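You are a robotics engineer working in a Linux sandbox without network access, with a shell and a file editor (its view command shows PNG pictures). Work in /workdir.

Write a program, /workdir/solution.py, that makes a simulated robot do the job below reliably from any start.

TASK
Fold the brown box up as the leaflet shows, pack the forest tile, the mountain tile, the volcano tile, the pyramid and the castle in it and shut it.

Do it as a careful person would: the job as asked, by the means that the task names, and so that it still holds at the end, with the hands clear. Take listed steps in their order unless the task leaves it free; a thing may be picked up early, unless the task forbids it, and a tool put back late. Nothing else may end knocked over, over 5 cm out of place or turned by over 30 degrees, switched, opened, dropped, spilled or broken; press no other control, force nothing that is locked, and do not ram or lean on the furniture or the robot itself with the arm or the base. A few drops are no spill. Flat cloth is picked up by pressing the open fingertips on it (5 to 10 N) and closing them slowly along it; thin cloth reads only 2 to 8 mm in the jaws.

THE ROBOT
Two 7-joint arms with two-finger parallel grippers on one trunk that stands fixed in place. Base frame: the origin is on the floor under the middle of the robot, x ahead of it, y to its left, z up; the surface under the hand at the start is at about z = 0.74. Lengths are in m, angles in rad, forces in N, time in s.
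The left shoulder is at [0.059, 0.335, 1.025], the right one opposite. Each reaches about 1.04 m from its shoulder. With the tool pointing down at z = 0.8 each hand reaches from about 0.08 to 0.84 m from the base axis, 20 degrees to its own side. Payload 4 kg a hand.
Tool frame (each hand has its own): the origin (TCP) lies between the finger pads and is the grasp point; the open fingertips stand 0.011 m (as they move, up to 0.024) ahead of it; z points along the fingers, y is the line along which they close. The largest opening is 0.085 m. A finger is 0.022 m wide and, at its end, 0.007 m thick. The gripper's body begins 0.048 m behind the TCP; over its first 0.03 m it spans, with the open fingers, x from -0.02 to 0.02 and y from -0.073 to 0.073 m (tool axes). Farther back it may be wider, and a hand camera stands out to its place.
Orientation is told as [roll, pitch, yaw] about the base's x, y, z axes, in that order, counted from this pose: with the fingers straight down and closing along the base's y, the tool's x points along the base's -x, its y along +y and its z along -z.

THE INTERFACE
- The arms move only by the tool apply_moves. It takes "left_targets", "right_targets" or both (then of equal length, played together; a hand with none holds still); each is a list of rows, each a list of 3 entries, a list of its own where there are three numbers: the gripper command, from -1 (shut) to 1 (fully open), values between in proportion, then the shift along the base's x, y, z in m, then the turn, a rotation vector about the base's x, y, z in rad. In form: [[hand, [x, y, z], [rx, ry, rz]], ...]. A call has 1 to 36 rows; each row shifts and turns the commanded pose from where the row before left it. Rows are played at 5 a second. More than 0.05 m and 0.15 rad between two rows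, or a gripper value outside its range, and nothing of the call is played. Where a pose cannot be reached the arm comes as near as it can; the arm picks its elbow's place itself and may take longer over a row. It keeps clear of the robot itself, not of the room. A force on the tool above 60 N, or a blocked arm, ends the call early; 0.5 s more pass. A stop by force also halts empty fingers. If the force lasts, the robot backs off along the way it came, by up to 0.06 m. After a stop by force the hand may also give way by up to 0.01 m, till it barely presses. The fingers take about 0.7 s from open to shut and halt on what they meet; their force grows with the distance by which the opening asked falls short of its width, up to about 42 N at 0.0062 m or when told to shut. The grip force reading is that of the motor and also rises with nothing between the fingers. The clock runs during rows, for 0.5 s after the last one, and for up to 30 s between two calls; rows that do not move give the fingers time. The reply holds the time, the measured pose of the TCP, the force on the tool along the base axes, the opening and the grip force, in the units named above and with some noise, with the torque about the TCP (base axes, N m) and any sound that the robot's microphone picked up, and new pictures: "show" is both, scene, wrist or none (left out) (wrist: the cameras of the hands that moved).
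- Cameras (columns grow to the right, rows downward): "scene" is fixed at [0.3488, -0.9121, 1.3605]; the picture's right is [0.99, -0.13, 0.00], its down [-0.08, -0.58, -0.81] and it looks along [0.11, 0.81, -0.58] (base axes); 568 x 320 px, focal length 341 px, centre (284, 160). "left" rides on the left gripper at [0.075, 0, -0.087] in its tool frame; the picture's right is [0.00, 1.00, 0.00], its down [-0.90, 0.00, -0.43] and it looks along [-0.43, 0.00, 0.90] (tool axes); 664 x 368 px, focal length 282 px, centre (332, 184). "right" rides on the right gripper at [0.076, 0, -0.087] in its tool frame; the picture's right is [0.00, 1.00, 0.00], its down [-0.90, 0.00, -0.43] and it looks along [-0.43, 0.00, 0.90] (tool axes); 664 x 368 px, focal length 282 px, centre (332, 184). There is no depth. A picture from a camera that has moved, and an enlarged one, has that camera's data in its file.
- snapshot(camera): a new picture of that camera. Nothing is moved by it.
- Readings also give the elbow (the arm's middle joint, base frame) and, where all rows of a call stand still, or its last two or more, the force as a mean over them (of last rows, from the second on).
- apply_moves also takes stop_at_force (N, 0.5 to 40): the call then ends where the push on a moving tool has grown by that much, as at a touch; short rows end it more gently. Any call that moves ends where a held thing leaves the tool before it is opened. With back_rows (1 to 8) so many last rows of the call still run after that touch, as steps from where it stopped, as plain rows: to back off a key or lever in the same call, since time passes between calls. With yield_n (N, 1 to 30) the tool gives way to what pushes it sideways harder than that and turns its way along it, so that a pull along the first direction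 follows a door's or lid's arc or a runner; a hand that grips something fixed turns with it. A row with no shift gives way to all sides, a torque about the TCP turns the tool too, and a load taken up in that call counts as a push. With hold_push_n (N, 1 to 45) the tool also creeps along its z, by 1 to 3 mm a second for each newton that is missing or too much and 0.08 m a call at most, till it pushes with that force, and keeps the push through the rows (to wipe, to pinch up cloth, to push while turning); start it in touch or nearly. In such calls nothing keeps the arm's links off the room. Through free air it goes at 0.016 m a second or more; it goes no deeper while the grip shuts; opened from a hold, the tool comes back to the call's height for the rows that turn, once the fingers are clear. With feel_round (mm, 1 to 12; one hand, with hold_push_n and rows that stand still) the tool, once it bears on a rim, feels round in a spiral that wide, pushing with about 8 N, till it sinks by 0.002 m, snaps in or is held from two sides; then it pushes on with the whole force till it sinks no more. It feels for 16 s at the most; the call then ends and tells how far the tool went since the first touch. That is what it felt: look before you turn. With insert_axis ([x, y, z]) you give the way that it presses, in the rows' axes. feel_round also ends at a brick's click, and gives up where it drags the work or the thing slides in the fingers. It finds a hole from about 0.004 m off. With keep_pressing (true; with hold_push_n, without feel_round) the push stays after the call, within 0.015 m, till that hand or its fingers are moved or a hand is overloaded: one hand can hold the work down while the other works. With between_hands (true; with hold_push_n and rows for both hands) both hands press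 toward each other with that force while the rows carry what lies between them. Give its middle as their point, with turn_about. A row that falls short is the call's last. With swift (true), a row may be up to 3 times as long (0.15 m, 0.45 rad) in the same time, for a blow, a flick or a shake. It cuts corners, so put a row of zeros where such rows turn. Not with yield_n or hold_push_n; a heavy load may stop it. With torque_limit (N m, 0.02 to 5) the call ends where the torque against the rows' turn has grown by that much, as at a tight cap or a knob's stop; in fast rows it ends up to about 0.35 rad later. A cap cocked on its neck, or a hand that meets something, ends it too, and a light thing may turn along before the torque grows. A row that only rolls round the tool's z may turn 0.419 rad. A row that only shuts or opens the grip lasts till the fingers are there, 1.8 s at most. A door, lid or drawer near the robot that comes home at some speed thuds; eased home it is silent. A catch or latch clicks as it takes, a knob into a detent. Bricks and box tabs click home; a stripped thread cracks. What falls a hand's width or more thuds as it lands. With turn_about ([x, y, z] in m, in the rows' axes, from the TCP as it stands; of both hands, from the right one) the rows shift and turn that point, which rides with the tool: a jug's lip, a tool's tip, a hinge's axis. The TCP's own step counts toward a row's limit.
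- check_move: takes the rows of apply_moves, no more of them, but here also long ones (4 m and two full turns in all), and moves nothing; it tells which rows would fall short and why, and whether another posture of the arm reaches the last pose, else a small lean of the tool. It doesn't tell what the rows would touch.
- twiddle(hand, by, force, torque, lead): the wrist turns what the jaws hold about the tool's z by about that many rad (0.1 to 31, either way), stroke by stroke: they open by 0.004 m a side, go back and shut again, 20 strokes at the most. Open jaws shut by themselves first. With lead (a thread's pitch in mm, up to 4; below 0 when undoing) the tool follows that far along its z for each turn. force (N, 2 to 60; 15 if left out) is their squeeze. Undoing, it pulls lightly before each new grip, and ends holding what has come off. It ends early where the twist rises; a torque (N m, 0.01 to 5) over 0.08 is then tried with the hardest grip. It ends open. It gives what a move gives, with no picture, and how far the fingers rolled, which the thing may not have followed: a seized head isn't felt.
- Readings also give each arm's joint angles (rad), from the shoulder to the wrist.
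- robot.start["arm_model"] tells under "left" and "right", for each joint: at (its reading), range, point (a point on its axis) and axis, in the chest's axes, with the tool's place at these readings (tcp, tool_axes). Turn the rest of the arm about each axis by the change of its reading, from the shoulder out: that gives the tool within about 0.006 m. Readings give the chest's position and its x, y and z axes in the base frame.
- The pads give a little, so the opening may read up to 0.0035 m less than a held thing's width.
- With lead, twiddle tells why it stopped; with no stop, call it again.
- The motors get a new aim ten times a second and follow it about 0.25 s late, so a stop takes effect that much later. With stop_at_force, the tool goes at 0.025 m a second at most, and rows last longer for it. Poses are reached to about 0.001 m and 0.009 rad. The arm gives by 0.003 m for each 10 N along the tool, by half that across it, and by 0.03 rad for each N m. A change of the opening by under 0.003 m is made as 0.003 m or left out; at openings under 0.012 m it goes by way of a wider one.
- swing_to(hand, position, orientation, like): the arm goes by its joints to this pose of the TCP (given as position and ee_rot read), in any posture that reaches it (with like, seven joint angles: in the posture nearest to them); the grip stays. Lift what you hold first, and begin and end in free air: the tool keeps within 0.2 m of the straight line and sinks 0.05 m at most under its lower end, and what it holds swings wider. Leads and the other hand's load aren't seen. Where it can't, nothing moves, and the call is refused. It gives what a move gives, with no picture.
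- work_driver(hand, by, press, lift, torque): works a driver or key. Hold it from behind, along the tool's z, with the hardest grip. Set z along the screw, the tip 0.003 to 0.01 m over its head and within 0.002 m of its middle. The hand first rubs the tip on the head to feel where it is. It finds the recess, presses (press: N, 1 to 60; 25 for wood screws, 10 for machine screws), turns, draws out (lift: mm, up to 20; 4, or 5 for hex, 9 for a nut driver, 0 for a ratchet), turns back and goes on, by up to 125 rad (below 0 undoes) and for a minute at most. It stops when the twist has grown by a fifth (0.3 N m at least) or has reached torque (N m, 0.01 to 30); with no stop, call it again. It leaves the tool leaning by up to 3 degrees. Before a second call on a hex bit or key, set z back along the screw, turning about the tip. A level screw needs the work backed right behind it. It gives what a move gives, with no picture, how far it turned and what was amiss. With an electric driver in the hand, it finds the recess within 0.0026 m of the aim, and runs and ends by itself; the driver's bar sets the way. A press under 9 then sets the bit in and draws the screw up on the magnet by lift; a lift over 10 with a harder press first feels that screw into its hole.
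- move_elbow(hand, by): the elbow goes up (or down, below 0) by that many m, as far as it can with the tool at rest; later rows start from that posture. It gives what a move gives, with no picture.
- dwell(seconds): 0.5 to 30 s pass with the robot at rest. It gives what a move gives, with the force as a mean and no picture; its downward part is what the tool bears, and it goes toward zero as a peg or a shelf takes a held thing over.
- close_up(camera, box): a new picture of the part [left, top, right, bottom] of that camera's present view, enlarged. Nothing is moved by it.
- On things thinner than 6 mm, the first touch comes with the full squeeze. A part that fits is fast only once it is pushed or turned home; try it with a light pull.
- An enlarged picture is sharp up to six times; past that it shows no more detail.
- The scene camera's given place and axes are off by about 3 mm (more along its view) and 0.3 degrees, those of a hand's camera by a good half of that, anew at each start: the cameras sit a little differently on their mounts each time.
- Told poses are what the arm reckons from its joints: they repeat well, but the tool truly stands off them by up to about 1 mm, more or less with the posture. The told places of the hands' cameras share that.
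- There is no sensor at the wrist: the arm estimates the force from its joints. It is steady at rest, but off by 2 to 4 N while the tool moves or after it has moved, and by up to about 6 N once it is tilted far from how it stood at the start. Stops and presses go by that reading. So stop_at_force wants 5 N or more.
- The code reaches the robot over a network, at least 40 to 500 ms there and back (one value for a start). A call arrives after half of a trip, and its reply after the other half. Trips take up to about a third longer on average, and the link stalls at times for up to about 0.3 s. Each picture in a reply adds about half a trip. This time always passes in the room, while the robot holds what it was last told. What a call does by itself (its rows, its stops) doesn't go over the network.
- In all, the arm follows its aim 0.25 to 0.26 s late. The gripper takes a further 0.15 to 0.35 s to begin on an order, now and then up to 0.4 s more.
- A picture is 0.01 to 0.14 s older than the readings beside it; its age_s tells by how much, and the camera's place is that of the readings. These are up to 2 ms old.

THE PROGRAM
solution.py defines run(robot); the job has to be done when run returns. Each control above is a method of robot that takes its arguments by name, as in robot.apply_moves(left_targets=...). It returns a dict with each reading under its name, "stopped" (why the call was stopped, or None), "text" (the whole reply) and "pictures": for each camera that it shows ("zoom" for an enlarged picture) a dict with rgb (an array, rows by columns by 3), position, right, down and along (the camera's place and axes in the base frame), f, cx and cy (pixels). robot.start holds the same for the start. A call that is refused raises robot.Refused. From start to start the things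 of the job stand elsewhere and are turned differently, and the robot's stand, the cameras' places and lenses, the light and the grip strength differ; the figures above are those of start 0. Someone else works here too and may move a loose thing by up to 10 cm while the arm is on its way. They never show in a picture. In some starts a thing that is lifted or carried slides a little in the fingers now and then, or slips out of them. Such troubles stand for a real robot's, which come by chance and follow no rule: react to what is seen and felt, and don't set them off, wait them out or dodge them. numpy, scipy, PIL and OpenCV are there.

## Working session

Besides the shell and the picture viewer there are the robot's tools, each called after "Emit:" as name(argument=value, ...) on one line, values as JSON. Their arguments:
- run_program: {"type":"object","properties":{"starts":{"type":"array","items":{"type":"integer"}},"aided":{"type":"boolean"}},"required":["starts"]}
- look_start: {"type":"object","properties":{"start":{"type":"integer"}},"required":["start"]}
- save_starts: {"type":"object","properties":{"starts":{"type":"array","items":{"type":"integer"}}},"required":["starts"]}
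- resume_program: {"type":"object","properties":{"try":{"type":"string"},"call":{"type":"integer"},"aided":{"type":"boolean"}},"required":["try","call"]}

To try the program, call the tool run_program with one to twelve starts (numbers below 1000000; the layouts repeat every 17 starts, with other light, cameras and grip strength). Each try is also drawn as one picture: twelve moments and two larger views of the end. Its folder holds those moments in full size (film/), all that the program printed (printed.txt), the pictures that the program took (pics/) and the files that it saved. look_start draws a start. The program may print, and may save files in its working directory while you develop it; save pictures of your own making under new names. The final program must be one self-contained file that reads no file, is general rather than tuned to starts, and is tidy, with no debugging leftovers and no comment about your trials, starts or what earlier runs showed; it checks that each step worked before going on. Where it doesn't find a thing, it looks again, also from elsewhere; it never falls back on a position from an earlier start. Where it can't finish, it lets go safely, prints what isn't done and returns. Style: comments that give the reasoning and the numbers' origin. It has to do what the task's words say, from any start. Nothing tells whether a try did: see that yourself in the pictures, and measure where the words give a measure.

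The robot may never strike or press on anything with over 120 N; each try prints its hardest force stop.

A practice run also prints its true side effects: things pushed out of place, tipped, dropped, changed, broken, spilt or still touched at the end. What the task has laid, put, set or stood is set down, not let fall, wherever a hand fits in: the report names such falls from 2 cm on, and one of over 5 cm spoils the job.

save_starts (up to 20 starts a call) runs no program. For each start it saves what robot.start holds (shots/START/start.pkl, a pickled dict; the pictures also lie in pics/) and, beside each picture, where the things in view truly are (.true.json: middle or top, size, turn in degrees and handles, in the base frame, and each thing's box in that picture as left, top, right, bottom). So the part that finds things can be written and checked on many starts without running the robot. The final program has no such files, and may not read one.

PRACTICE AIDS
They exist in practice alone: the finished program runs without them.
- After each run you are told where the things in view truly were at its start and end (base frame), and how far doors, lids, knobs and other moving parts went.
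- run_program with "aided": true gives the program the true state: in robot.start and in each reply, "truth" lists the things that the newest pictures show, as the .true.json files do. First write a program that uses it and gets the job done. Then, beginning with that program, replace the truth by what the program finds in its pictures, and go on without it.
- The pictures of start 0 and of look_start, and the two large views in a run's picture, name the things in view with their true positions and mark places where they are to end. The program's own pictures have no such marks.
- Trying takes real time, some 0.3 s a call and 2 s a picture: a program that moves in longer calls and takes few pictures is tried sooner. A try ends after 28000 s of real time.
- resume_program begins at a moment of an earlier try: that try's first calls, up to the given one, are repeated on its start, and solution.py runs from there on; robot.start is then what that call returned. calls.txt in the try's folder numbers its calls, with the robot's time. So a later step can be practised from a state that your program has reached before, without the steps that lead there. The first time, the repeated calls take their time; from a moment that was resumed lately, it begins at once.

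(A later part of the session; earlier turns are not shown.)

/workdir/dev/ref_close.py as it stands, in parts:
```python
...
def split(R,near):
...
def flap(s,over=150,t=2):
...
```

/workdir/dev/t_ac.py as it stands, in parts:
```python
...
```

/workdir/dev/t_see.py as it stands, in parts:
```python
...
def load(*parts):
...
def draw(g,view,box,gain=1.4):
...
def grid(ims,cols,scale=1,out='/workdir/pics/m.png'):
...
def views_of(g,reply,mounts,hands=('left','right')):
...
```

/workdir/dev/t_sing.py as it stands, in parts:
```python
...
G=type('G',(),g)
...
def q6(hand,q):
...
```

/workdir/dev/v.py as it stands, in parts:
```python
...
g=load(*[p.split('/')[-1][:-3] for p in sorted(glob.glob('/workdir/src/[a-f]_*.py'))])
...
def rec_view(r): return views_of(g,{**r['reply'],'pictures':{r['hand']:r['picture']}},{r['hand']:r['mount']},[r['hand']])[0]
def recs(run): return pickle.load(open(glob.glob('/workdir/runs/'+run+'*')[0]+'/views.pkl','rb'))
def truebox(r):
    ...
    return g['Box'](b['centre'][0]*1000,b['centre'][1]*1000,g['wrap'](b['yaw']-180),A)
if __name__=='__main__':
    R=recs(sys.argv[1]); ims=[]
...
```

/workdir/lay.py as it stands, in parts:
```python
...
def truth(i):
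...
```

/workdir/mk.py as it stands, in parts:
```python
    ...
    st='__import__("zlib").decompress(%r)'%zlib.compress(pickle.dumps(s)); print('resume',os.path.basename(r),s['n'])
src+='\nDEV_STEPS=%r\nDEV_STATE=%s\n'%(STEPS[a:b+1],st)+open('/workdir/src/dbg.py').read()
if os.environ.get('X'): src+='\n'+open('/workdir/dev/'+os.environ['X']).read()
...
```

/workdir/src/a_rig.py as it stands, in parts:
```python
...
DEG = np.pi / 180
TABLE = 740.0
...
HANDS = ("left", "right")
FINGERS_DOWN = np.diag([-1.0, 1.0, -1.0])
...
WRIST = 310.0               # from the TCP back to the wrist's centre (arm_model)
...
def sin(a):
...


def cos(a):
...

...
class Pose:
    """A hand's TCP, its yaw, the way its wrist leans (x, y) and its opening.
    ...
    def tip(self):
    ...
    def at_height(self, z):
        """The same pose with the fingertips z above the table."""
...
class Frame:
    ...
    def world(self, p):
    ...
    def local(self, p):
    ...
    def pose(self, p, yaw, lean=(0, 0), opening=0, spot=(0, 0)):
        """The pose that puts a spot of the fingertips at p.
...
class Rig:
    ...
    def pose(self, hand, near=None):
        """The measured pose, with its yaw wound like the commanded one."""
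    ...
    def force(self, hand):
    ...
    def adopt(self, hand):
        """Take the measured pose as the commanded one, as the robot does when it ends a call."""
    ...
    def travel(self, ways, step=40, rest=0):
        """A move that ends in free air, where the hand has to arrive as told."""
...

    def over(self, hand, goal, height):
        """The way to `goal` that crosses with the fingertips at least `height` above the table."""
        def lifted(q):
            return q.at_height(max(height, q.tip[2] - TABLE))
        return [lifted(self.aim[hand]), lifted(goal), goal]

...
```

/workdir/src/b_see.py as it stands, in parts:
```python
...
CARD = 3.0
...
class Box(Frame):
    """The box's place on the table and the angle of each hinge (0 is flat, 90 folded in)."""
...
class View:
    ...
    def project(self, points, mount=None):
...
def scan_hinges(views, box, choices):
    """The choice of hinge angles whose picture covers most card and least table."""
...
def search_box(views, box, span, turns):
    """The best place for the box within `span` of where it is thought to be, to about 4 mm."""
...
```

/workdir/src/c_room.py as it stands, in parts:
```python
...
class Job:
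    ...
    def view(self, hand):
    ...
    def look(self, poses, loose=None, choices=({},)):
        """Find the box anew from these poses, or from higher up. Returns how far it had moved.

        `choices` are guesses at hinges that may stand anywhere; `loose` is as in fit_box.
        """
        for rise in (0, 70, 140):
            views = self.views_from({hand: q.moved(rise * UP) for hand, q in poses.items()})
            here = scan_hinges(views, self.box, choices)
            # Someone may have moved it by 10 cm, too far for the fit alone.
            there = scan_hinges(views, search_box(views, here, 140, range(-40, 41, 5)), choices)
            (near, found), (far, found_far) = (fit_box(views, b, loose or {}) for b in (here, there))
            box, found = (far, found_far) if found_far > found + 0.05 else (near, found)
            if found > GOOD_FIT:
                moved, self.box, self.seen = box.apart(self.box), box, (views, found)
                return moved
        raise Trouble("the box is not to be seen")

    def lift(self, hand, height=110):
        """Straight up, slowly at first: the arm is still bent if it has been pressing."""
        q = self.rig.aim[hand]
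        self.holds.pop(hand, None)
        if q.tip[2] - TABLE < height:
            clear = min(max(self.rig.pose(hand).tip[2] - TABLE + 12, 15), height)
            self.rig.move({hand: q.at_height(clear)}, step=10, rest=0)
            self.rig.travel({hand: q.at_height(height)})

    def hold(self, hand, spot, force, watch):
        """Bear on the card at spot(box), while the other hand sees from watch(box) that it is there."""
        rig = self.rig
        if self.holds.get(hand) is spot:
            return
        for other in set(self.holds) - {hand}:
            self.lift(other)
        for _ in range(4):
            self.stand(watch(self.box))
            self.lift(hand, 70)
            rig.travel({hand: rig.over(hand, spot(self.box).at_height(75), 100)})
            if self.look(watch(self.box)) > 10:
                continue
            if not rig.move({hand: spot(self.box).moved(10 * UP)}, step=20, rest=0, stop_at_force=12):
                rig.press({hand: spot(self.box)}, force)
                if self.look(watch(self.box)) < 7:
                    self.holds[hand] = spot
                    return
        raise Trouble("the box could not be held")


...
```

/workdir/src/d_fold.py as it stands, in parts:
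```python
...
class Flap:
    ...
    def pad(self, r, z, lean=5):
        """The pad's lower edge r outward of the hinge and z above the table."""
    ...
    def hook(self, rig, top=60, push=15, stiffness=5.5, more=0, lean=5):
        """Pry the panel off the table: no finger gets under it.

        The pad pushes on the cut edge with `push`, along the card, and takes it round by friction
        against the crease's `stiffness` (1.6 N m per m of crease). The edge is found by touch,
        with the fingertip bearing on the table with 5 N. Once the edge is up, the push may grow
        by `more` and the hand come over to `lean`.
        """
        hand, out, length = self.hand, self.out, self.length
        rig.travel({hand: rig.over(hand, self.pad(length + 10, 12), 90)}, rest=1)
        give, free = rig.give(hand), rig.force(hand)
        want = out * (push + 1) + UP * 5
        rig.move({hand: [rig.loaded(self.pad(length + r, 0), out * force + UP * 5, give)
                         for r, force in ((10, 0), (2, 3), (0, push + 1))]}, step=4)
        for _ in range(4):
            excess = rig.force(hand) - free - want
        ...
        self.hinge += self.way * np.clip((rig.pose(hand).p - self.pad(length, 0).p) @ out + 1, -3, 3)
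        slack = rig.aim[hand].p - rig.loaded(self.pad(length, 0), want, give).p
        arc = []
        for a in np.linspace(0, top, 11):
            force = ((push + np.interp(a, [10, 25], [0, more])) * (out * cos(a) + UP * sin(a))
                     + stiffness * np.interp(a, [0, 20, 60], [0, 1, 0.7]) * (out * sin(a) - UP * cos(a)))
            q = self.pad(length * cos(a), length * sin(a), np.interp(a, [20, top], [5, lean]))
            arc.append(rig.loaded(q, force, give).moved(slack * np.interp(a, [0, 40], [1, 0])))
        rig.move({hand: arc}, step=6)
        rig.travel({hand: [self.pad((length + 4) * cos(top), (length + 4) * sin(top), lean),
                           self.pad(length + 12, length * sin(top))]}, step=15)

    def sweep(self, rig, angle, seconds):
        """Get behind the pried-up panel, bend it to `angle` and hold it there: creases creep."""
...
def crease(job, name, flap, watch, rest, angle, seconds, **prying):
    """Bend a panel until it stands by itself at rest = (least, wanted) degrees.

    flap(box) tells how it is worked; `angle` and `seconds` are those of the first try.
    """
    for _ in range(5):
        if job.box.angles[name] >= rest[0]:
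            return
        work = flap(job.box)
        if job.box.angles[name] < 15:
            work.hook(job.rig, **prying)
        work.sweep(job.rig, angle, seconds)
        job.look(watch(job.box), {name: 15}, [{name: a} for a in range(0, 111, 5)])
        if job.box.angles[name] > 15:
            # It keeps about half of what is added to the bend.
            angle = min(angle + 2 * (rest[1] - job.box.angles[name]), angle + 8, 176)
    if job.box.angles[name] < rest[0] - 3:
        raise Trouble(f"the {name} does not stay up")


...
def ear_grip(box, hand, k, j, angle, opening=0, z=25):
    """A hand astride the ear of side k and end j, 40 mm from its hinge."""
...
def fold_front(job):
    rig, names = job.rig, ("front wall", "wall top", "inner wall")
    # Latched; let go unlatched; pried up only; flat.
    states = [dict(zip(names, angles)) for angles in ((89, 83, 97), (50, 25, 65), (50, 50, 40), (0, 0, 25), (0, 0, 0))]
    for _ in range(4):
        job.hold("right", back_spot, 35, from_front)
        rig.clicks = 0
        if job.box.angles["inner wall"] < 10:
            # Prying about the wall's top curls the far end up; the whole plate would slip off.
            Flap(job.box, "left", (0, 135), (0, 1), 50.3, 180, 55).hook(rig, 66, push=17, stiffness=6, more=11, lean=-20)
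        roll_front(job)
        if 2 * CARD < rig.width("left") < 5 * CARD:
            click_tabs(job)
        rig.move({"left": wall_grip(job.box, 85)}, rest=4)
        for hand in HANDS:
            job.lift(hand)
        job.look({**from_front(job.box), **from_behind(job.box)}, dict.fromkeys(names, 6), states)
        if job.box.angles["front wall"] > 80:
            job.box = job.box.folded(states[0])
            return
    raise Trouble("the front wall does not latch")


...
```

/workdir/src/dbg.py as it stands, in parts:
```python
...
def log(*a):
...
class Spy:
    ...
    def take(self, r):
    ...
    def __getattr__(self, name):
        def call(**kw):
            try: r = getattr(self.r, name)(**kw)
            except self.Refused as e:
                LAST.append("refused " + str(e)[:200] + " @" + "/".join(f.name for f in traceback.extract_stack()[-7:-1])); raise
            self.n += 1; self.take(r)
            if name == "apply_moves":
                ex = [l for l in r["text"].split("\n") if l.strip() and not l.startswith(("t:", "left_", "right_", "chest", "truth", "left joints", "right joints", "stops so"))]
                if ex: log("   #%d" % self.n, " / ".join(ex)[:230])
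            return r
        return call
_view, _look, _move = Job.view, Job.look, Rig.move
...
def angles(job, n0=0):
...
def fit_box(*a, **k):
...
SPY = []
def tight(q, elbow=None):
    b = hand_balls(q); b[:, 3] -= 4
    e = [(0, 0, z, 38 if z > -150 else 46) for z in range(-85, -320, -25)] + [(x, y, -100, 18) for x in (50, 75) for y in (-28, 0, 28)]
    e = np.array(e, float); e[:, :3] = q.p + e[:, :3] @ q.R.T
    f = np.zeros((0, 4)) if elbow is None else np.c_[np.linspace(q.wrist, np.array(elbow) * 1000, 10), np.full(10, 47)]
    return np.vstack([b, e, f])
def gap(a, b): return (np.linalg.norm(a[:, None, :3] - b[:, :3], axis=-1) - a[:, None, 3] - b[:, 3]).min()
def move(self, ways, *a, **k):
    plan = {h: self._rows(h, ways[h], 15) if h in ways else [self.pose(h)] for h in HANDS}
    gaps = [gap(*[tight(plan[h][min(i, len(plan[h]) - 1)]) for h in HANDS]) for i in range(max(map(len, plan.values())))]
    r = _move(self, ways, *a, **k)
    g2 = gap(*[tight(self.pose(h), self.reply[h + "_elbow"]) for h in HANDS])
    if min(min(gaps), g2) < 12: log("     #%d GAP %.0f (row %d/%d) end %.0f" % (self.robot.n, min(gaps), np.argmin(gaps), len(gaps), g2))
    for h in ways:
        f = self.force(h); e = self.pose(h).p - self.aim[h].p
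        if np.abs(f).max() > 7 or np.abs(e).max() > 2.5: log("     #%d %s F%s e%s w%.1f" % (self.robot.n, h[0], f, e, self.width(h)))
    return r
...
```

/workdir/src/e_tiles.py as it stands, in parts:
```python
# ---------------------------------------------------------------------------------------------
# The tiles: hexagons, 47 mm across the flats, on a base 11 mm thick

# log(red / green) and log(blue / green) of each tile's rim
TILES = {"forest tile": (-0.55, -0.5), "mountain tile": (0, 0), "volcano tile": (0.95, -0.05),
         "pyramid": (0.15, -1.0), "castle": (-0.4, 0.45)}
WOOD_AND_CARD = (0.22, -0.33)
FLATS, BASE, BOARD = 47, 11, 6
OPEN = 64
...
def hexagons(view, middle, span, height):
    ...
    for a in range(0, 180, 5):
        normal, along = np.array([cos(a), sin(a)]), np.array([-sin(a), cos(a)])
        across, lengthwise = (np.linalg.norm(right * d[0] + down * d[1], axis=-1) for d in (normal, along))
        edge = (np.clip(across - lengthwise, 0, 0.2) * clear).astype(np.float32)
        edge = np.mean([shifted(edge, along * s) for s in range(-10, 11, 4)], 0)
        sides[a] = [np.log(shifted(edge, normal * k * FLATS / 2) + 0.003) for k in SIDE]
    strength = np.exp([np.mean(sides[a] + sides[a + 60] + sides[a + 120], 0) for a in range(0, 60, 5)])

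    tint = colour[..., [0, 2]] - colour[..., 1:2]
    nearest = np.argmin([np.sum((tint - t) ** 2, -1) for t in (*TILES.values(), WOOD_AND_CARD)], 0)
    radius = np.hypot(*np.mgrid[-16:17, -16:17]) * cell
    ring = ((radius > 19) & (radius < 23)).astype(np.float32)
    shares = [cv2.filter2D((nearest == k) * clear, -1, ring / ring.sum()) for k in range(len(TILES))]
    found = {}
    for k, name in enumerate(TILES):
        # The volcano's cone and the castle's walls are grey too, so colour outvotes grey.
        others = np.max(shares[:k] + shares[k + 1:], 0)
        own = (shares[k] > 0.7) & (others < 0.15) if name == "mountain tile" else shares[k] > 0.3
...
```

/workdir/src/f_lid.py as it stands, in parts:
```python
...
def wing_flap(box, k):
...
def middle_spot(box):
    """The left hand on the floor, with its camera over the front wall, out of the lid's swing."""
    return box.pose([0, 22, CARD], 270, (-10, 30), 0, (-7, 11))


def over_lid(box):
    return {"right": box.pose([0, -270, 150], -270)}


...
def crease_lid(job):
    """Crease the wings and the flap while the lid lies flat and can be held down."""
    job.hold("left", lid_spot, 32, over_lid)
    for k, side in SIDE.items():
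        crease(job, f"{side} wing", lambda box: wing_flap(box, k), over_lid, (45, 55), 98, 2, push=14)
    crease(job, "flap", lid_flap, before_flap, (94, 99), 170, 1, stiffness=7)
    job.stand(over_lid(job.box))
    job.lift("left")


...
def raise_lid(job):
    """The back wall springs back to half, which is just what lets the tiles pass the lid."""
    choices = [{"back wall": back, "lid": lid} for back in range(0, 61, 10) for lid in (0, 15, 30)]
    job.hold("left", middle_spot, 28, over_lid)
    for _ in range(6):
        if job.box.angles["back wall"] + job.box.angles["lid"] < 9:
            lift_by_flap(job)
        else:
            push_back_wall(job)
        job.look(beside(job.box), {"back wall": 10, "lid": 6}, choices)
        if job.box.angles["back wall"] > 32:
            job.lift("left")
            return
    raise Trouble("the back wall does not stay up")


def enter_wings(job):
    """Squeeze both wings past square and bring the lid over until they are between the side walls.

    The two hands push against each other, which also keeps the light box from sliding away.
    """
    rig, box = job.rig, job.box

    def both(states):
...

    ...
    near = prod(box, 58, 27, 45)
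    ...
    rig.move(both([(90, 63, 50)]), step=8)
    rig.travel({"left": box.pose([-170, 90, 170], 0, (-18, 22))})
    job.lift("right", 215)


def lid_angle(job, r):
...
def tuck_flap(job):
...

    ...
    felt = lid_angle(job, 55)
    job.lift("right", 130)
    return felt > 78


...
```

View /workdir/pics/m.png

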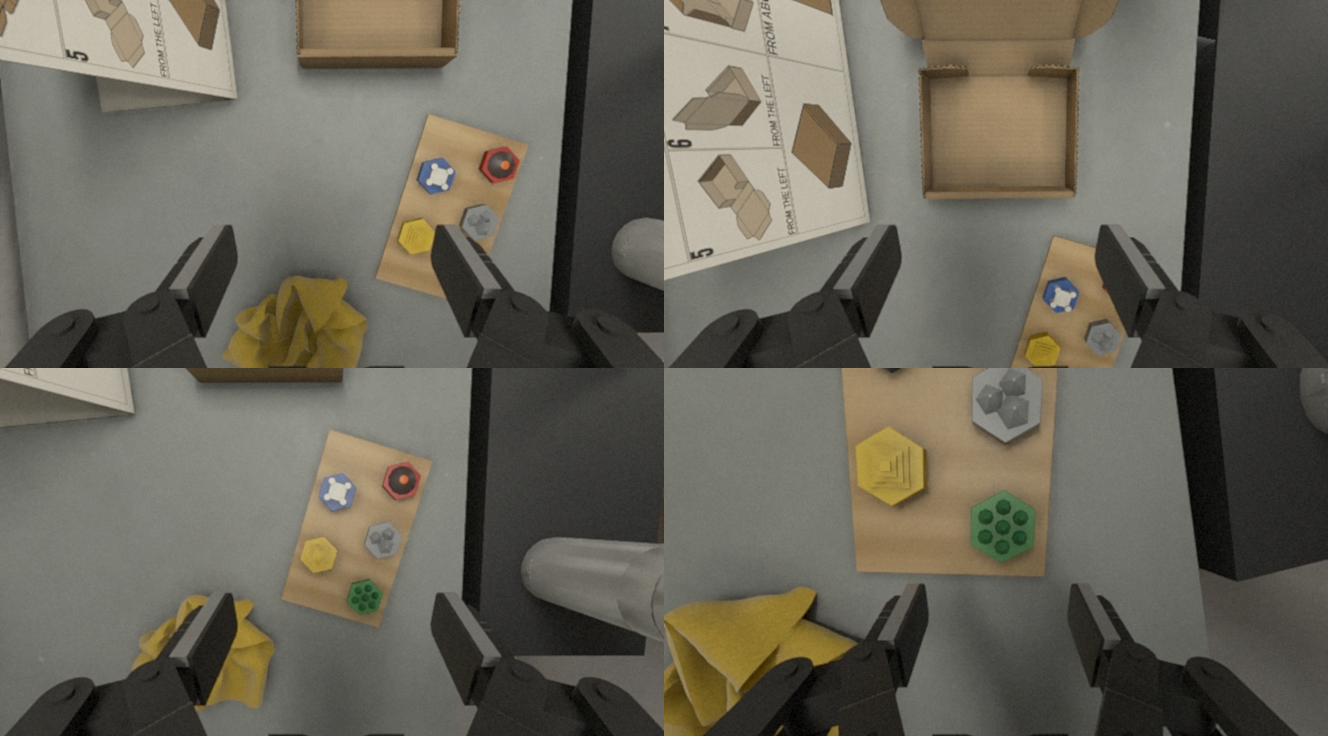

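```bash
cd /workdir/dev; cat > t_col.py <<'E'
from v import *
from lay import truth
N=list(g['TILES']); S=g['sample']
def tint(v,P):
    px=v.project(P)[None]; ok=S(v.clear,px)[0]>.95; c=np.log(S(v.rgb,px)[0]+1); return (c[:,[0,2]]-c[:,1:2]),ok,c[:,1]
def ring(v,t,r0=18,r1=22):
    c=np.array(t['centre'])*1000; c[2]+=1; a=np.radians(np.arange(0,360,6)); P=np.array([c+r*np.array([np.cos(x),np.sin(x),0]) for x in a for r in np.linspace(r0,r1,3)])
    T,ok,l=tint(v,P); return np.median(T,0) if ok.all() else None
def card(v,b):
    B=g['Frame'](b['centre'][0]*1000,b['centre'][1]*1000,b['yaw']-180); P=B.world([[u,w,3] for u in range(-90,91,10) for w in range(-270,170,10)])
    T,ok,l=tint(v,P); return np.median(T[ok],0) if ok.sum()>30 else None
D={n:[] for n in N}; C=[]
def add(v,T,cd):
    for n in N:
        if n in T:
            r=ring(v,T[n])
            if r is not None: D[n].append(np.r_[r,r-cd])
for i in range(17):
    st=pickle.load(open(f'shots/{i}/start.pkl','rb')); v=views_of(g,st,{'left':np.zeros(6)},['left'])[0]; T=truth(i); cd=card(v,T['brown box'])
    if cd is not None: C.append(cd); add(v,T,cd)
for run in sorted(glob.glob('runs/0[67]*/views.pkl')):
    R=[r for r in pickle.load(open(run,'rb')) if r['hand']=='left']
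    if not R or R[0]['n']>5: continue
    cd=card(rec_view(R[1]),R[1]['T']['brown box']); C.append(cd)
    for r in R:
        if r['n']<10 or (r['box'] and 30<r['box'][3]['back wall']<60): add(rec_view(r),r['T'],cd)
np.set_printoptions(precision=2)
print('card',np.mean(C,0),np.min(C,0),np.max(C,0))
for n in N: d=np.array(D[n]); print(n,len(d),*[np.percentile(d,p,axis=0) for p in (0,5,50,95,100)])
E
head -3 t_see.py >/dev/null; cd /workdir; python3 dev/t_col.py
```

```text
Traceback (most recent call last):
  File "/workdir/dev/t_col.py", line 26, in <module>
    if r['n']<10 or (r['box'] and 30<r['box'][3]['back wall']<60): add(rec_view(r),r['T'],cd)
                                                                   ~~~^^^^^^^^^^^^^^^^^^^^^^^
  File "/workdir/dev/t_col.py", line 17, in add
    if r is not None: D[n].append(np.r_[r,r-cd])
                                          ~^~~
TypeError: unsupported operand type(s) for -: 'float' and 'NoneType'
```

```bash
cd /workdir; sed -i "s/    cd=card(rec_view(R\[1\]),R\[1\]\['T'\]\['brown box'\]); C.append(cd)/    cd=np.median([c for c in [card(rec_view(r),r['T']['brown box']) for r in R[:4]] if c is not None],0); C.append(cd)/" dev/t_col.py; python3 dev/t_col.py
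```

```text
card [ 0.19 -0.3 ] [ 0.13 -0.36] [ 0.26 -0.23]
forest tile 83 [-0.75 -0.65 -0.87 -0.33] [-0.67 -0.58 -0.81 -0.3 ] [-0.4  -0.4  -0.58 -0.11] [-0.29 -0.28 -0.49 -0.02] [-0.23 -0.26 -0.47 -0.01]
mountain tile 86 [-0.07 -0.38 -0.2  -0.05] [-0.07 -0.07 -0.19  0.28] [ 0.   -0.01 -0.19  0.29] [ 0.06  0.05 -0.18  0.29] [0.27 0.06 0.04 0.3 ]
volcano tile 126 [ 0.45 -0.16  0.3   0.17] [ 0.52 -0.15  0.32  0.2 ] [ 0.73 -0.12  0.55  0.22] [0.83 0.   0.63 0.24] [0.92 0.01 0.72 0.25]
pyramid 129 [ 0.11 -1.42 -0.03 -1.08] [ 0.13 -1.41 -0.02 -1.07] [ 0.21 -1.09  0.02 -0.86] [ 0.24 -0.67  0.03 -0.39] [ 0.28 -0.5   0.04 -0.26]
castle 159 [-0.39  0.19 -0.59  0.52] [-0.32  0.2  -0.48  0.55] [-0.19  0.34 -0.38  0.67] [-0.08  0.49 -0.28  0.75] [-0.03  0.54 -0.27  0.81]
```

```bash
cd /workdir; python3 - <<'E'
def sub(f,a,b):
    s=open(f).read(); assert s.count(a)==1,(f,a,s.count(a)); open(f,'w').write(s.replace(a,b))
f='src/e_tiles.py'
sub(f,'''# log(red / green) and log(blue / green) of each tile's rim
TILES = {"forest tile": (-0.55, -0.5), "mountain tile": (0, 0), "volcano tile": (0.95, -0.05),
         "pyramid": (0.15, -1.0), "castle": (-0.4, 0.45)}
WOOD_AND_CARD = (0.22, -0.33)
''','''# log(red / green) and log(blue / green) of each tile's rim at its palest, against the table's grey
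TILES = {"forest tile": (-0.3, -0.35), "mountain tile": (0.02, 0), "volcano tile": (0.6, -0.07),
         "pyramid": (0.22, -0.85), "castle": (-0.13, 0.3)}
WOOD_AND_CARD = (0.24, -0.32)
''')
sub(f,'''    tint = colour[..., [0, 2]] - colour[..., 1:2]
''','''    cast = np.log(np.median(view.rgb[view.card <= np.percentile(view.card, 5)], 0))
    tint = (colour - cast)[..., [0, 2]] - (colour - cast)[..., 1:2]
''')
E
cat > dev/t_tile.py <<'E'
from v import *
from lay import truth
from multiprocessing import Pool
N=list(g['TILES'])
def test(a):
    tag,r,T=a; v=rec_view(r); o=[]
    look=v.place+v.axes[2]*(v.place[2]-757)/-v.axes[2][2]; low=v.place[2]<1020
    F=g['hexagons'](v,look[:2],200 if low else 330,17)
    for n,(s,f) in F.items():
        if n in T:
            c=np.array(T[n]['centre'])*1000; p=v.project(c+np.array([[a,b,0] for a in(-27,0,27) for b in (-27,0,27)])); vis=g['sample'](v.clear,p[None]).min()>.9 and abs(c[:2]-look[:2]).max()<(170 if low else 300)
            d=np.hypot(f.x-c[0],f.y-c[1])
        else: vis,d=False,999
        o.append((n,tag,s,vis,d))
    return o
if __name__=='__main__':
  J=[]
  for i in range(17):
    st=pickle.load(open(f'/workdir/shots/{i}/start.pkl','rb')); J.append(('s%d'%i,dict(reply=st,hand='left',picture=st['pictures']['left'],mount=np.zeros(6)),truth(i)))
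  for run in sorted(glob.glob('/workdir/runs/%s*/views.pkl'%(sys.argv[1] if len(sys.argv)>1 else '0[67]'))):
    R=[r for r in pickle.load(open(run,'rb')) if r['hand']=='left' and r['reply']['left_gripper_width']>.05 and (r['n']<10 or (r['box'] and 30<r['box'][3]['back wall']<60))]
    J+=[(run.split('/')[-2].replace('start','')+'#%d'%r['n'],r,r['T']) for r in R[:20]]
  O=sum(Pool(2).map(test,J),[]); print(len(J),'views')
  for n in N:
    good=[s for m,t,s,vis,d in O if m==n and vis and d<8]; print(n,len(good),np.round(np.percentile(good,[0,5,50]),3).tolist(),'missed',[(t,round(s,2)) for m,t,s,vis,d in O if m==n and vis and d>=8][:6],'false',sorted([(round(float(s),3),t,int(d)) for m,t,s,vis,d in O if m==n and d>=8])[-4:])
E
time python3 dev/t_tile.py
```

```text
125 views
forest tile 60 [0.117, 0.123, 0.159] missed [] false [(0.0, 's12', 250), (0.059, '065_67#3', 8), (0.061, '071_109#5', 13), (0.07, '071_109#8', 18)]
mountain tile 63 [0.1, 0.104, 0.122] missed [] false [(0.053, '065_54#317', 557), (0.058, '071_109#324', 353), (0.062, '065_54#9', 263), (0.069, '071_109#262', 449)]
volcano tile 70 [0.092, 0.133, 0.167] missed [('065_51#9', np.float32(0.09))] false [(0.0, 's6', 461), (0.058, '071_115#248', 9), (0.095, '065_51#9', 10), (0.168, '071_115#246', 8)]
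pyramid 75 [0.11, 0.131, 0.156] missed [('061_47#248', np.float32(0.04)), ('065_54#266', np.float32(0.05)), ('065_54#317', np.float32(0.05))] false [(0.059, 's12', 296), (0.061, '071_101#304', 271), (0.062, '065_67#270', 260), (0.067, '071_109#326', 19)]
castle 88 [0.122, 0.146, 0.175] missed [] false [(0.0, '071_115#309', 539), (0.0, '071_115#325', 486), (0.112, 's10', 9), (0.141, 's6', 8)]
real	0m27.452s
user	0m50.308s
sys	0m1.697s
```

```bash
cd /workdir/dev; python3 - <<'E'
from v import *
ims=[]
for run,n in (('061',248),('065_start54',266),('065_start54',317),('071_start115',246)):
    r=[r for r in recs(run) if r['n']==n][0]; v=rec_view(r); im=draw(g,v,None,1.2); c=np.array(r['T']['pyramid']['centre'])*1000
    cv2.circle(im,tuple(v.project(c).astype(int)),4,(255,0,0),-1); ims.append(im)
grid(ims,2,.8)
E
```

```text
(no output)
```

View /workdir/pics/m.png

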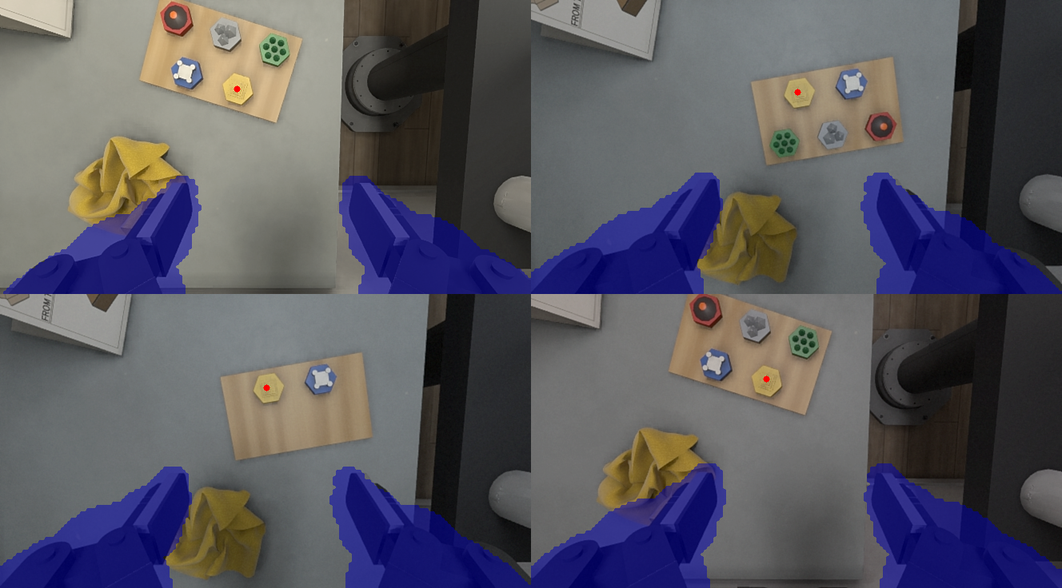

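```bash
cd /workdir; python3 - <<'E'
def sub(f,a,b):
    s=open(f).read(); assert s.count(a)==1,(f,a,s.count(a)); open(f,'w').write(s.replace(a,b))
sub('src/e_tiles.py','(0.22, -0.85)','(0.17, -0.58)')
f='src/a_rig.py'
sub(f,'''    def over(self, hand, goal, height):
''','''    def raise_elbow(self, hand):
        """As the hand leans toward its shoulder the elbow follows, and the wrist gets straight."""
        if self.reply[hand + "_joint angles"][5] < 30 * DEG:
            self.reply = self.robot.move_elbow(hand=hand, by=0.15)

    def straighten(self, hand):
        """Stand a hand upright by its joints, if the wrist is all but straight.

        From there rows can take joint 6 through zero, after which the arm throws its elbow about.
        """
        joints, q = self.reply[hand + "_joint angles"], self.aim[hand]
        if joints[5] < 14 * DEG:
            goal = Pose((q.p + q.wrist) / 2, q.yaw, opening=q.opening).at_height(q.tip[2] - TABLE + 30)
            self.reply = self.robot.swing_to(
                hand=hand, position=(goal.p / 1000).tolist(),
                orientation=Rotation.from_matrix(goal.R @ FINGERS_DOWN).as_euler("xyz").tolist(),
                like=[*joints[:4], 0, 0.7, float(np.clip(joints[4] + joints[6], -3, 3))])
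            self.adopt(hand)

    def over(self, hand, goal, height):
''')
f='src/c_room.py'
sub(f,'''            self.rig.travel({hand: q.at_height(height)})
''','''            self.rig.travel({hand: q.at_height(height)})
        self.rig.straighten(hand)
''')
sub(f,'''            rig.travel({hand: rig.over(hand, spot(self.box).at_height(75), 100)})
''','''            rig.travel({hand: rig.over(hand, spot(self.box).at_height(75), 100)})
            rig.raise_elbow(hand)
''')
sub(f,'''            self.lift(hand, 70)
''','''            self.lift(hand, 90)
''')
sub(f,'''            here = scan_hinges(views, self.box, choices)
            # Someone may have moved it by 10 cm, too far for the fit alone.
            there = scan_hinges(views, search_box(views, here, 140, range(-40, 41, 5)), choices)
            (near, found), (far, found_far) = (fit_box(views, b, loose or {}) for b in (here, there))
            box, found = (far, found_far) if found_far > found + 0.05 else (near, found)
''','''            box, found = locate_box(views, self.box, loose or {}, choices)
''')
open('src/b_see.py','a').write('''

def locate_box(views, box, loose, choices):
    """Fit the box where it was, and wherever else it looks to be: someone may have moved it."""
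    def fitted(start):
        return fit_box(views, scan_hinges(views, start, choices), loose)

    near = fitted(box)
    # Once its place is known, the hinges may turn out to have been guessed wrong.
    others = fitted(near[0]), fitted(search_box(views, near[0], 140, range(-40, 41, 5)))
    other = max(others, key=lambda fit: fit[1])
    return other if other[1] > near[1] + 0.04 else near
''')
f='src/d_fold.py'
sub(f,'''        rig.move({hand: arc}, step=6)
''','''        rig.move({hand: arc}, step=6)
        held = np.linalg.norm(rig.force(hand) - free) > 6
''')
sub(f,'''                           self.pad(length + 12, length * sin(top))]}, step=15)
''','''                           self.pad(length + 12, length * sin(top))]}, step=15)
        return held
''')
sub(f,'''        by `more` and the hand come over to `lean`.
''','''        by `more` and the hand come over to `lean`. Returns whether it stayed on the pad.
''')
sub(f,'''    for _ in range(5):
        if job.box.angles[name] >= rest[0]:
            return
        work = flap(job.box)
        if job.box.angles[name] < 15:
            work.hook(job.rig, **prying)
        work.sweep(job.rig, angle, seconds)
''','''    for _ in range(6):
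        if job.box.angles[name] >= rest[0]:
            return
        work = flap(job.box)
        if job.box.angles[name] < 15 and not work.hook(job.rig, **prying):
            job.look(watch(job.box), {name: 2}, [{name: 5}])
            continue
        work.sweep(job.rig, angle, seconds)
''')
f='src/f_lid.py'
sub(f,"return box.pose([0, 22, CARD], 270, (-10, 30), 0, (-7, 11))","return box.pose([0, 22, CARD], 270, (6, 30), 0, (7, 11))")
sub(f,'''def over_lid(box):
    return {"right": box.pose([0, -270, 150], -270)}
''','''def over_lid(box, u=0):
    return {"right": box.pose([u, -270, 150], -270)}
''')
sub(f,'''        crease(job, f"{side} wing", lambda box: wing_flap(box, k), over_lid, (45, 55), 98, 2, push=14)
''','''        # From over the lid's middle, a wing's edge would show at one place at 0 and 50 degrees.
        crease(job, f"{side} wing", lambda box: wing_flap(box, k), lambda box: over_lid(box, 75 * k),
               (45, 55), 98, 2, push=14)
''')
sub(f,'''    rig.travel({"left": box.pose([-170, 90, 170], 0, (-18, 22))})
    job.lift("right", 215)
''','''    rig.travel({"left": box.pose([-170, 90, 170], 0, (-18, 22))})
    for hand in HANDS:
        job.lift(hand, 215)
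''')
sub(f,'''    job.lift("right", 130)
    return felt > 78
''','''    for hand in HANDS:
        job.lift(hand, 130)
    return felt > 78
''')
f='src/dbg.py'
sub(f,'''            self.n += 1; self.take(r)
''','''            self.n += 1; self.take(r)
            J = [np.degrees(r.get(h + "_joint angles", [0, 0, 0, 0, 0, 1, 0])) for h in HANDS]
            if name in ("swing_to", "move_elbow"): log("   #%d %s" % (self.n, name), kw["hand"], np.degrees(r[kw["hand"] + "_joint angles"]), r["stopped"] or "")
            for h, j in zip(HANDS, J):
                if j[5] < 5 or abs(j[4]) > 135 or abs(j[6]) > 165 or j[5] > 112: log("     #%d WRIST %s" % (self.n, h[0]), j[4:])
''')
E
python3 dev/t_tile.py; grep -n "ee_rot" src/a_rig.py; cd dev; python3 - <<'E'
from v import *
R=recs('071_start102'); r=[r for r in R if r['n']==192][0]
B,q=g['locate_box']([rec_view(r)],g['Box'](*r['box']),{'near wing':15},[{'near wing':a} for a in range(0,111,5)]); print(B.angles['near wing'],q)
E
```

```text
125 views
forest tile 60 [0.117, 0.123, 0.159] missed [] false [(0.0, 's12', 250), (0.059, '065_67#3', 8), (0.061, '071_109#5', 13), (0.07, '071_109#8', 18)]
mountain tile 63 [0.1, 0.104, 0.122] missed [] false [(0.053, '065_54#317', 557), (0.058, '071_109#324', 353), (0.062, '065_54#9', 263), (0.069, '071_109#262', 449)]
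volcano tile 70 [0.092, 0.133, 0.167] missed [('065_51#9', np.float32(0.09))] false [(0.0, 's6', 461), (0.058, '071_115#248', 9), (0.095, '065_51#9', 10), (0.168, '071_115#246', 8)]
pyramid 78 [0.122, 0.132, 0.154] missed [] false [(0.061, '071_101#304', 271), (0.062, '065_67#270', 260), (0.067, '071_109#326', 19), (0.069, '065_54#281', 219)]
castle 88 [0.122, 0.146, 0.175] missed [] false [(0.0, '071_115#309', 539), (0.0, '071_115#325', 486), (0.112, 's10', 9), (0.141, 's6', 8)]
149:        R = Rotation.from_euler("xyz", self.reply[hand + "_ee_rot"]).as_matrix()
5.817942110740843 0.9912280701754386
```

```bash
cd /workdir; ./L 071_start109 "== shut_lid" | cut -c1-150; python3 dev/t_ac.py 071_start109 071_start115; ./L 071_start115 | grep -i "GAP\|stopped\|reach\|==" | cut -c1-150
```

```text
== shut_lid #340 t=712
  look #341 [ 548.9 -112.6    0.2] err [0.9 2.4 0.2] bw 45/? lid 14/16 flap 101/96 fW 53/? nW 50/51
     #345 r F[ 7.  -2.8 -0.2] e[ 1.9 -0.6  2.8] w78.8
     #345 l F[-7.9  1.6  0.1] e[-4.6  0.2 -1.3] w0.0
     #346 r F[ 2.8 -2.1  4.1] e[1.4 0.1 5.4] w80.4
  look #354 [562.3 -95.3   2.1] err [2.3 0.7 0.1] bw 88/90 lid 44/55 flap 94/96 fW 87/86 nW 87/86
      fit 0.76
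     #358 r F[-2.8 -3.3  7.4] e[ 1.3 -0.2  3.9] w0.0
     #359 r F[-0.9 -3.4 12.1] e[ 2.5 -0.4  7.6] w0.0
  felt lid 81.3 at r=55 [-1.  -1.6  0.7]
     #366 r F[-3.4 -4.8 11. ] e[ 1.2  1.5 -0.6] w0.0
  felt lid 88.8 at r=125 [-3.4 -4.8 11. ]
     #367 r F[-1.5 -0.7 -1.1] e[-1.7  0.9 -6.6] w0.0
     #368 r F[-0.6 -2.7 -0.6] e[-1.4  1.1 -6.7] w0.0
      fit 0.73
      fit 0.74
  look #372 [562.  -89.7   2.6] err [-0.   1.3 -0.4] bw 89/90 lid 84/92 flap 94/98 fW 87/? nW 86/88
      fit 0.76
      fit 0.76
  MISHAP #372 the flap did not go in @<module>/run/attempt/shut_lid/look_at_lid
      fit 0.78
      fit 0.78
  look #381 [562.1 -89.7   2.6] err [ 0.1  1.3 -0.4] bw 88/90 lid 91/92 flap 94/98 fW 86/? nW 86/88
      fit 0.80
      fit 0.77
     #384 r F[-2.4 -5.  10.8] e[ 1.1  1.6 -0.4] w0.0
  felt lid 88.8 at r=125 [-2.4 -5.  10.8]
     #385 r F[-0.2 -1.6 -0.6] e[-0.7  1.6 -5.6] w0.0
     #386 r F[-0.4 -0.6 -0.6] e[-1.1  0.8 -6.1] w0.0
      fit 0.78
      fit 0.78
  look #390 [563.4 -88.8   2.6] err [ 0.4  0.2 -0.4] bw 88/90 lid 91/92 flap 94/98 fW 86/? nW 87/88
      fit 0.79
      fit 0.79
== end #390 t=808
done t=808 fw 90 wt 81 iw 98 bw 90 lid 92 flap 98 fs 90 ffe 90 fbe 90 fW 88 ns 90 nfe 90 nbe 90 nW 88
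071_start109 353 true [90.5 55.4 96.4 86.5 86.5] err [2.3 0.9 0.1] [88.7 52.6] 0.82 out: [(53, 0.78), (86, 0.81), (76, 0.79)] 0.6s
071_start109 371 true [90.5 92.2 97.6 87.8 87.8] err [-0.1  1.3 -0.4] [88.5 83.9] 0.74 out: [(57, 0.79), (82, 0.76), (83, 0.76)] 0.6s
071_start109 380 true [90.5 92.2 97.6 87.8 87.8] err [ 0.1  1.4 -0.4] [88.1 90.6] 0.78 out: [(65, 0.77), (83, 0.8), (82, 0.8)] 0.6s
071_start109 389 true [90.5 92.1 97.6 87.8 87.8] err [ 0.4  0.2 -0.4] [88.  91.2] 0.78 out: [(66, 0.79), (83, 0.81), (82, 0.79)] 0.6s
071_start115 356 true [90.5 58.  96.6 86.6 87.1] err [ 2.3  0.2 -0.1] [90.5 57. ] 0.73 out: [(58, 0.71), (55, 0.59), (79, 0.72)] 0.6s
071_start115 375 true [90.5 92.1 97.1 87.8 87.8] err [-1.4  0.5 -0.2] [88.8 90.4] 0.87 out: [(66, 0.85), (82, 0.87), (83, 0.86)] 0.6s
== find_blank #0 t=0
== make_room #14 t=29
== fold_sides #23 t=43
== fold_ears #61 t=161
     #74 GAP -0 (row 19/21) end 3
     #76 GAP -0 (row 1/10) end 81
== fold_front #121 t=320
== slide_box #150 t=388
== crease_lid #170 t=424
== raise_lid #217 t=543
== pack_tiles #244 t=633
   #269 stopped in row 8 (left hand): the held thing left the tool; the commanded pose is now the measured one
== shut_lid #343 t=829
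   #349 stopped in row 2 (right hand): the held thing left the tool; the commanded pose is now the measured one
== end #376 t=905
```

```bash
cd /workdir; A=1 ./L 071_start115 "== fold_sides" "== fold_front" | cut -c1-150 | head -50; grep -h GAP runs/071*/log.txt runs/065*/log.txt | sort | uniq | head -30
```

```text
== fold_sides #23 t=43
  look #26 [ 553.5 -235.6   -0.3] err [-0.5 -0.6 -0.3] 
     #29 l F[ 0.   1.6 27.6] e[ 5.5 -4.9 23.2] w0.0
     #30 l F[-1.1  2.9 34.1] e[ 6.9 -5.9 28.1] w0.0
  look #31 [ 553.7 -235.8   -0.3] err [-0.3  0.2 -0.3] 
     #33 r F[14.7  1.1  4.2] e[ 9.4 -1.1  7.5] w85.5
     #34 r F[11.7  0.2  5.2] e[ 8.7 -1.7  8.3] w85.5
     #37 r F[6.1 1.9 6.9] e[ 3.8 -1.2  5.1] w85.5
     #38 r F[ 4.  -2.4 11.6] e[ 6.  -2.3  7.3] w85.5
     #39 r F[ 6.6 -3.2 11.1] e[ 6.5 -3.4  8.6] w85.5
  look #43 [ 552.1 -236.    -0.9] err [-0.9 -0.   0.1] fs 88/87
  look #44 [ 552.  -236.    -0.9] err [-1.   0.   0.1] fs 88/87
     #46 r F[-11.3   0.3   6.4] e[-8.1 -2.2  0.3] w85.5
     #47 r F[-11.5  -0.3   4.1] e[-8.8 -3.4 -0.9] w85.5
     #48 r F[-14.5  -1.3   4.1] e[-9.5 -3.7 -1.1] w85.5
     #49 r F[-11.3  -0.8   7. ] e[-6.2 -3.3  1.1] w85.5
     #52 r F[-4.8  2.5  8.8] e[-0.9 -1.1  4.4] w85.5
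     #53 r F[-3.9  0.4 11.8] e[-0.9 -2.3  6. ] w85.5
     #54 r F[-3.7 -0.6 12.2] e[-0.8 -3.3  5.7] w86.1
     #56 r F[ 1.7  0.8 -1.9] e[ 0.1 -2.7  0.2] w85.3
  look #59 [ 556.3 -235.3    0.1] err [-0.7  0.7  0.1] fs 88/87 ns 89/89
  look #61 [ 556.3 -235.3    0.1] err [-0.7  0.7  0.1] fs 88/87 ns 90/89
== fold_ears #61 t=161
     #74 GAP -0 (row 19/21) end 3
     #76 GAP -0 (row 1/10) end 81
  look #84 [ 549.6 -230.5    0.8] err [-0.4  0.5 -0.2] fs 88/88 ns 90/89
     #87 l F[-0.7  2.7 25.4] e[ 5.6 -7.1 23.7] w0.0
     #88 l F[-0.6  2.5 30.8] e[ 6.7 -8.4 28.4] w0.0
  look #90 [ 549.2 -231.1    0.9] err [-0.8 -0.1 -0.1] fs 88/88 ns 89/83
      fit 0.75
      fit 0.75
  look #106 [ 544.3 -224.4    0.9] err [-0.7  1.6 -0.1] fs 88/88 ns 89/83
     #109 r F[ 0.7  1.7 24.4] e[ 4.   0.2 12.7] w0.0
     #110 r F[ 0.4  1.4 34.4] e[ 5.5  0.3 17.4] w0.0
      fit 0.74
      fit 0.74
  look #112 [ 544.5 -224.8    0.9] err [-0.5  1.2 -0.1] fs 88/88 ns 89/83
     #116 l F[ 3.9 -4.7 -0.6] e[ 1.1 -2.9  1.2] w3.1
== fold_front #121 t=320
     #101 GAP 2 (row 1/10) end 83
     #199 GAP 12 (row 13/14) end 12
     #200 GAP 11 (row 0/1) end 11
     #201 GAP 11 (row 0/1) end 11
     #203 GAP 12 (row 0/11) end 102
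     #210 GAP 11 (row 0/1) end 12
     #211 GAP 11 (row 0/1) end 12
     #229 GAP 12 (row 13/14) end 12
     #230 GAP 12 (row 0/11) end 101
     #232 GAP 11 (row 13/14) end 12
     #233 GAP 10 (row 0/1) end 11
     #233 GAP 11 (row 13/14) end 13
     #234 GAP 10 (row 0/1) end 11
     #235 GAP 11 (row 0/1) end 10
     #235 GAP 11 (row 0/11) end 104
     #236 GAP 11 (row 0/11) end 102
     #74 GAP -0 (row 19/21) end 3
     #75 GAP -0 (row 19/21) end 5
     #75 GAP 0 (row 19/21) end 4
     #76 GAP -0 (row 1/10) end 81
     #77 GAP -0 (row 1/10) end 82
     #77 GAP 0 (row 1/10) end 82
     #86 GAP 1 (row 19/21) end 5
     #88 GAP 1 (row 1/10) end 83
     #95 GAP -2 (row 19/21) end 1
     #95 GAP 1 (row 19/21) end 4
     #96 GAP 1 (row 19/21) end 6
     #97 GAP -2 (row 1/10) end 80
     #97 GAP 1 (row 1/10) end 82
     #98 GAP 2 (row 1/10) end 82
```

```bash
cd /workdir; cat > dev/sides.py <<'E'
from v import *
for run in sorted(glob.glob('/workdir/runs/%s*/views.pkl'%sys.argv[1])):
    S=pickle.load(open(run.replace('views','states'),'rb')); R=pickle.load(open(run,'rb'))
    if 'fold_ears' not in S or 'fold_front' not in S: continue
    o=[]
    for r in R:
        if S['fold_ears']['n']<=r['n']<=S['fold_front']['n']+3:
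            t=truebox(r); o.append('#%d %.0f/%.0f (%.0f,%.0f,%.0f)'%(r['n'],t.angles['far side'],t.angles['near side'],t.x,t.y,t.yaw))
    print(run.split('/')[-2],*o)
E
python3 dev/sides.py 0[67]
```

```text
065_start51 #73 87/88 (451,-155,9) #96 87/88 (447,-151,9) #101 87/88 (447,-151,9) #118 88/88 (445,-148,9) #124 88/88 (445,-148,9)
065_start54 #86 87/89 (482,-155,0) #109 88/89 (478,-150,0) #114 88/85 (478,-151,0) #129 88/85 (476,-148,0) #135 88/85 (476,-148,0)
065_start62 #82 88/89 (501,-249,0) #105 88/89 (496,-243,1) #110 88/85 (496,-243,1) #125 88/84 (492,-238,1) #130 88/84 (492,-238,1)
065_start67 #83 87/88 (446,-100,-1) #107 88/88 (442,-97,0) #113 88/86 (443,-98,0) #128 88/86 (439,-94,0) #134 88/86 (439,-94,0)
071_start101 #81 88/88 (444,-94,-1) #105 88/88 (441,-91,0) #110 88/85 (441,-91,0) #125 88/85 (438,-88,0) #131 88/85 (438,-88,0)
071_start102 #62 87/88 (462,-164,5) #85 88/88 (458,-160,6) #90 88/86 (458,-161,6) #105 88/85 (455,-156,6) #111 88/85 (455,-156,6)
071_start109 #62 87/88 (568,-218,1) #85 88/88 (561,-213,2) #90 88/85 (561,-213,2) #106 88/85 (557,-209,2) #112 88/85 (557,-209,2)
071_start115 #61 87/89 (557,-236,0) #84 88/89 (550,-231,1) #90 88/83 (550,-231,1) #106 88/83 (545,-226,1) #112 88/83 (545,-226,1)
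```

```bash
cd /workdir/dev; cat >> t_sing.py <<'E'
src=open('/workdir/src/dbg.py').read(); exec(src[src.index('def tight'):src.index('def move(self')],g); tight,gap=g['tight'],g['gap']
b=G.Box(460,-200,0)
def wall(q):
    t=tight(q); L=b.local(t[:,:3]); return (np.hypot(np.maximum(L[:,0]+95,0),np.maximum(L[:,2]-51,0))-t[:,3]).min()
print()
for u,v,lean in((-42,20,(-12,30)),(-32,20,(-12,30)),(-32,10,(-10,15)),(-36,10,(-6,15)),(-36,0,(-6,12)),(-40,0,(0,10)),(-40,10,(0,36)),(-40,-10,(0,36)),(-42,-10,(2,36))):
    f=lambda b:b.pose([u,v,3],90,lean,0,(-7,11)); q=f(b)
    print(u,v,lean,'gap %.0f'%min(gap(tight(q),tight(G.ear_grip(b,'right',1,1,a,o,z))) for a,o,z in [(-8,44,25),(86,30,25),(86,30,90)]+[(a,0,25) for a in range(0,149,12)]),'wall %.0f'%wall(q),*['%4.0f'%q6('left',f(G.Box(*x))) for x in B[:3]+B[5:]])
for u in (0,10,20): print(u,min(gap(tight(b.pose([u,58,3],90,(0,35),0,(0,11))),tight(G.ear_grip(b,'right',-1,-1,a))) for a in range(0,149,4)))
E
python3 t_sing.py | tail -12
```

```text
-42 20 (-12, 30) gap 42 wall 5    1  -17   -6  -12  -16  -17  -17
-32 20 (-12, 30) gap 32 wall 15    1  -17   -6  -12  -17  -17  -17
-32 10 (-10, 15) gap 28 wall 18   33   14   27  -24  -42  -26  -27
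-36 10 (-6, 15) gap 18 wall 19   35  -18  -31  -29  -47  -32  -33
-36 0 (-6, 12) gap 22 wall 19   42  -24  -37  -34  -54  -36  -38
-40 0 (0, 10) gap 1 wall 22  -50  -33  -47  -45  -68  -47  -49
-40 10 (0, 36) gap 9 wall 20  -16  -25  -22  -28  -32  -34  -34
-40 -10 (0, 36) gap 4 wall 20  -15  -24  -21  -28  -33  -33  -34
-42 -10 (2, 36) gap -1 wall 20  -18  -25  -24  -30  -36  -36  -36
0 -0.6854175834293059
10 4.011826473384168
20 9.298404995471735
```

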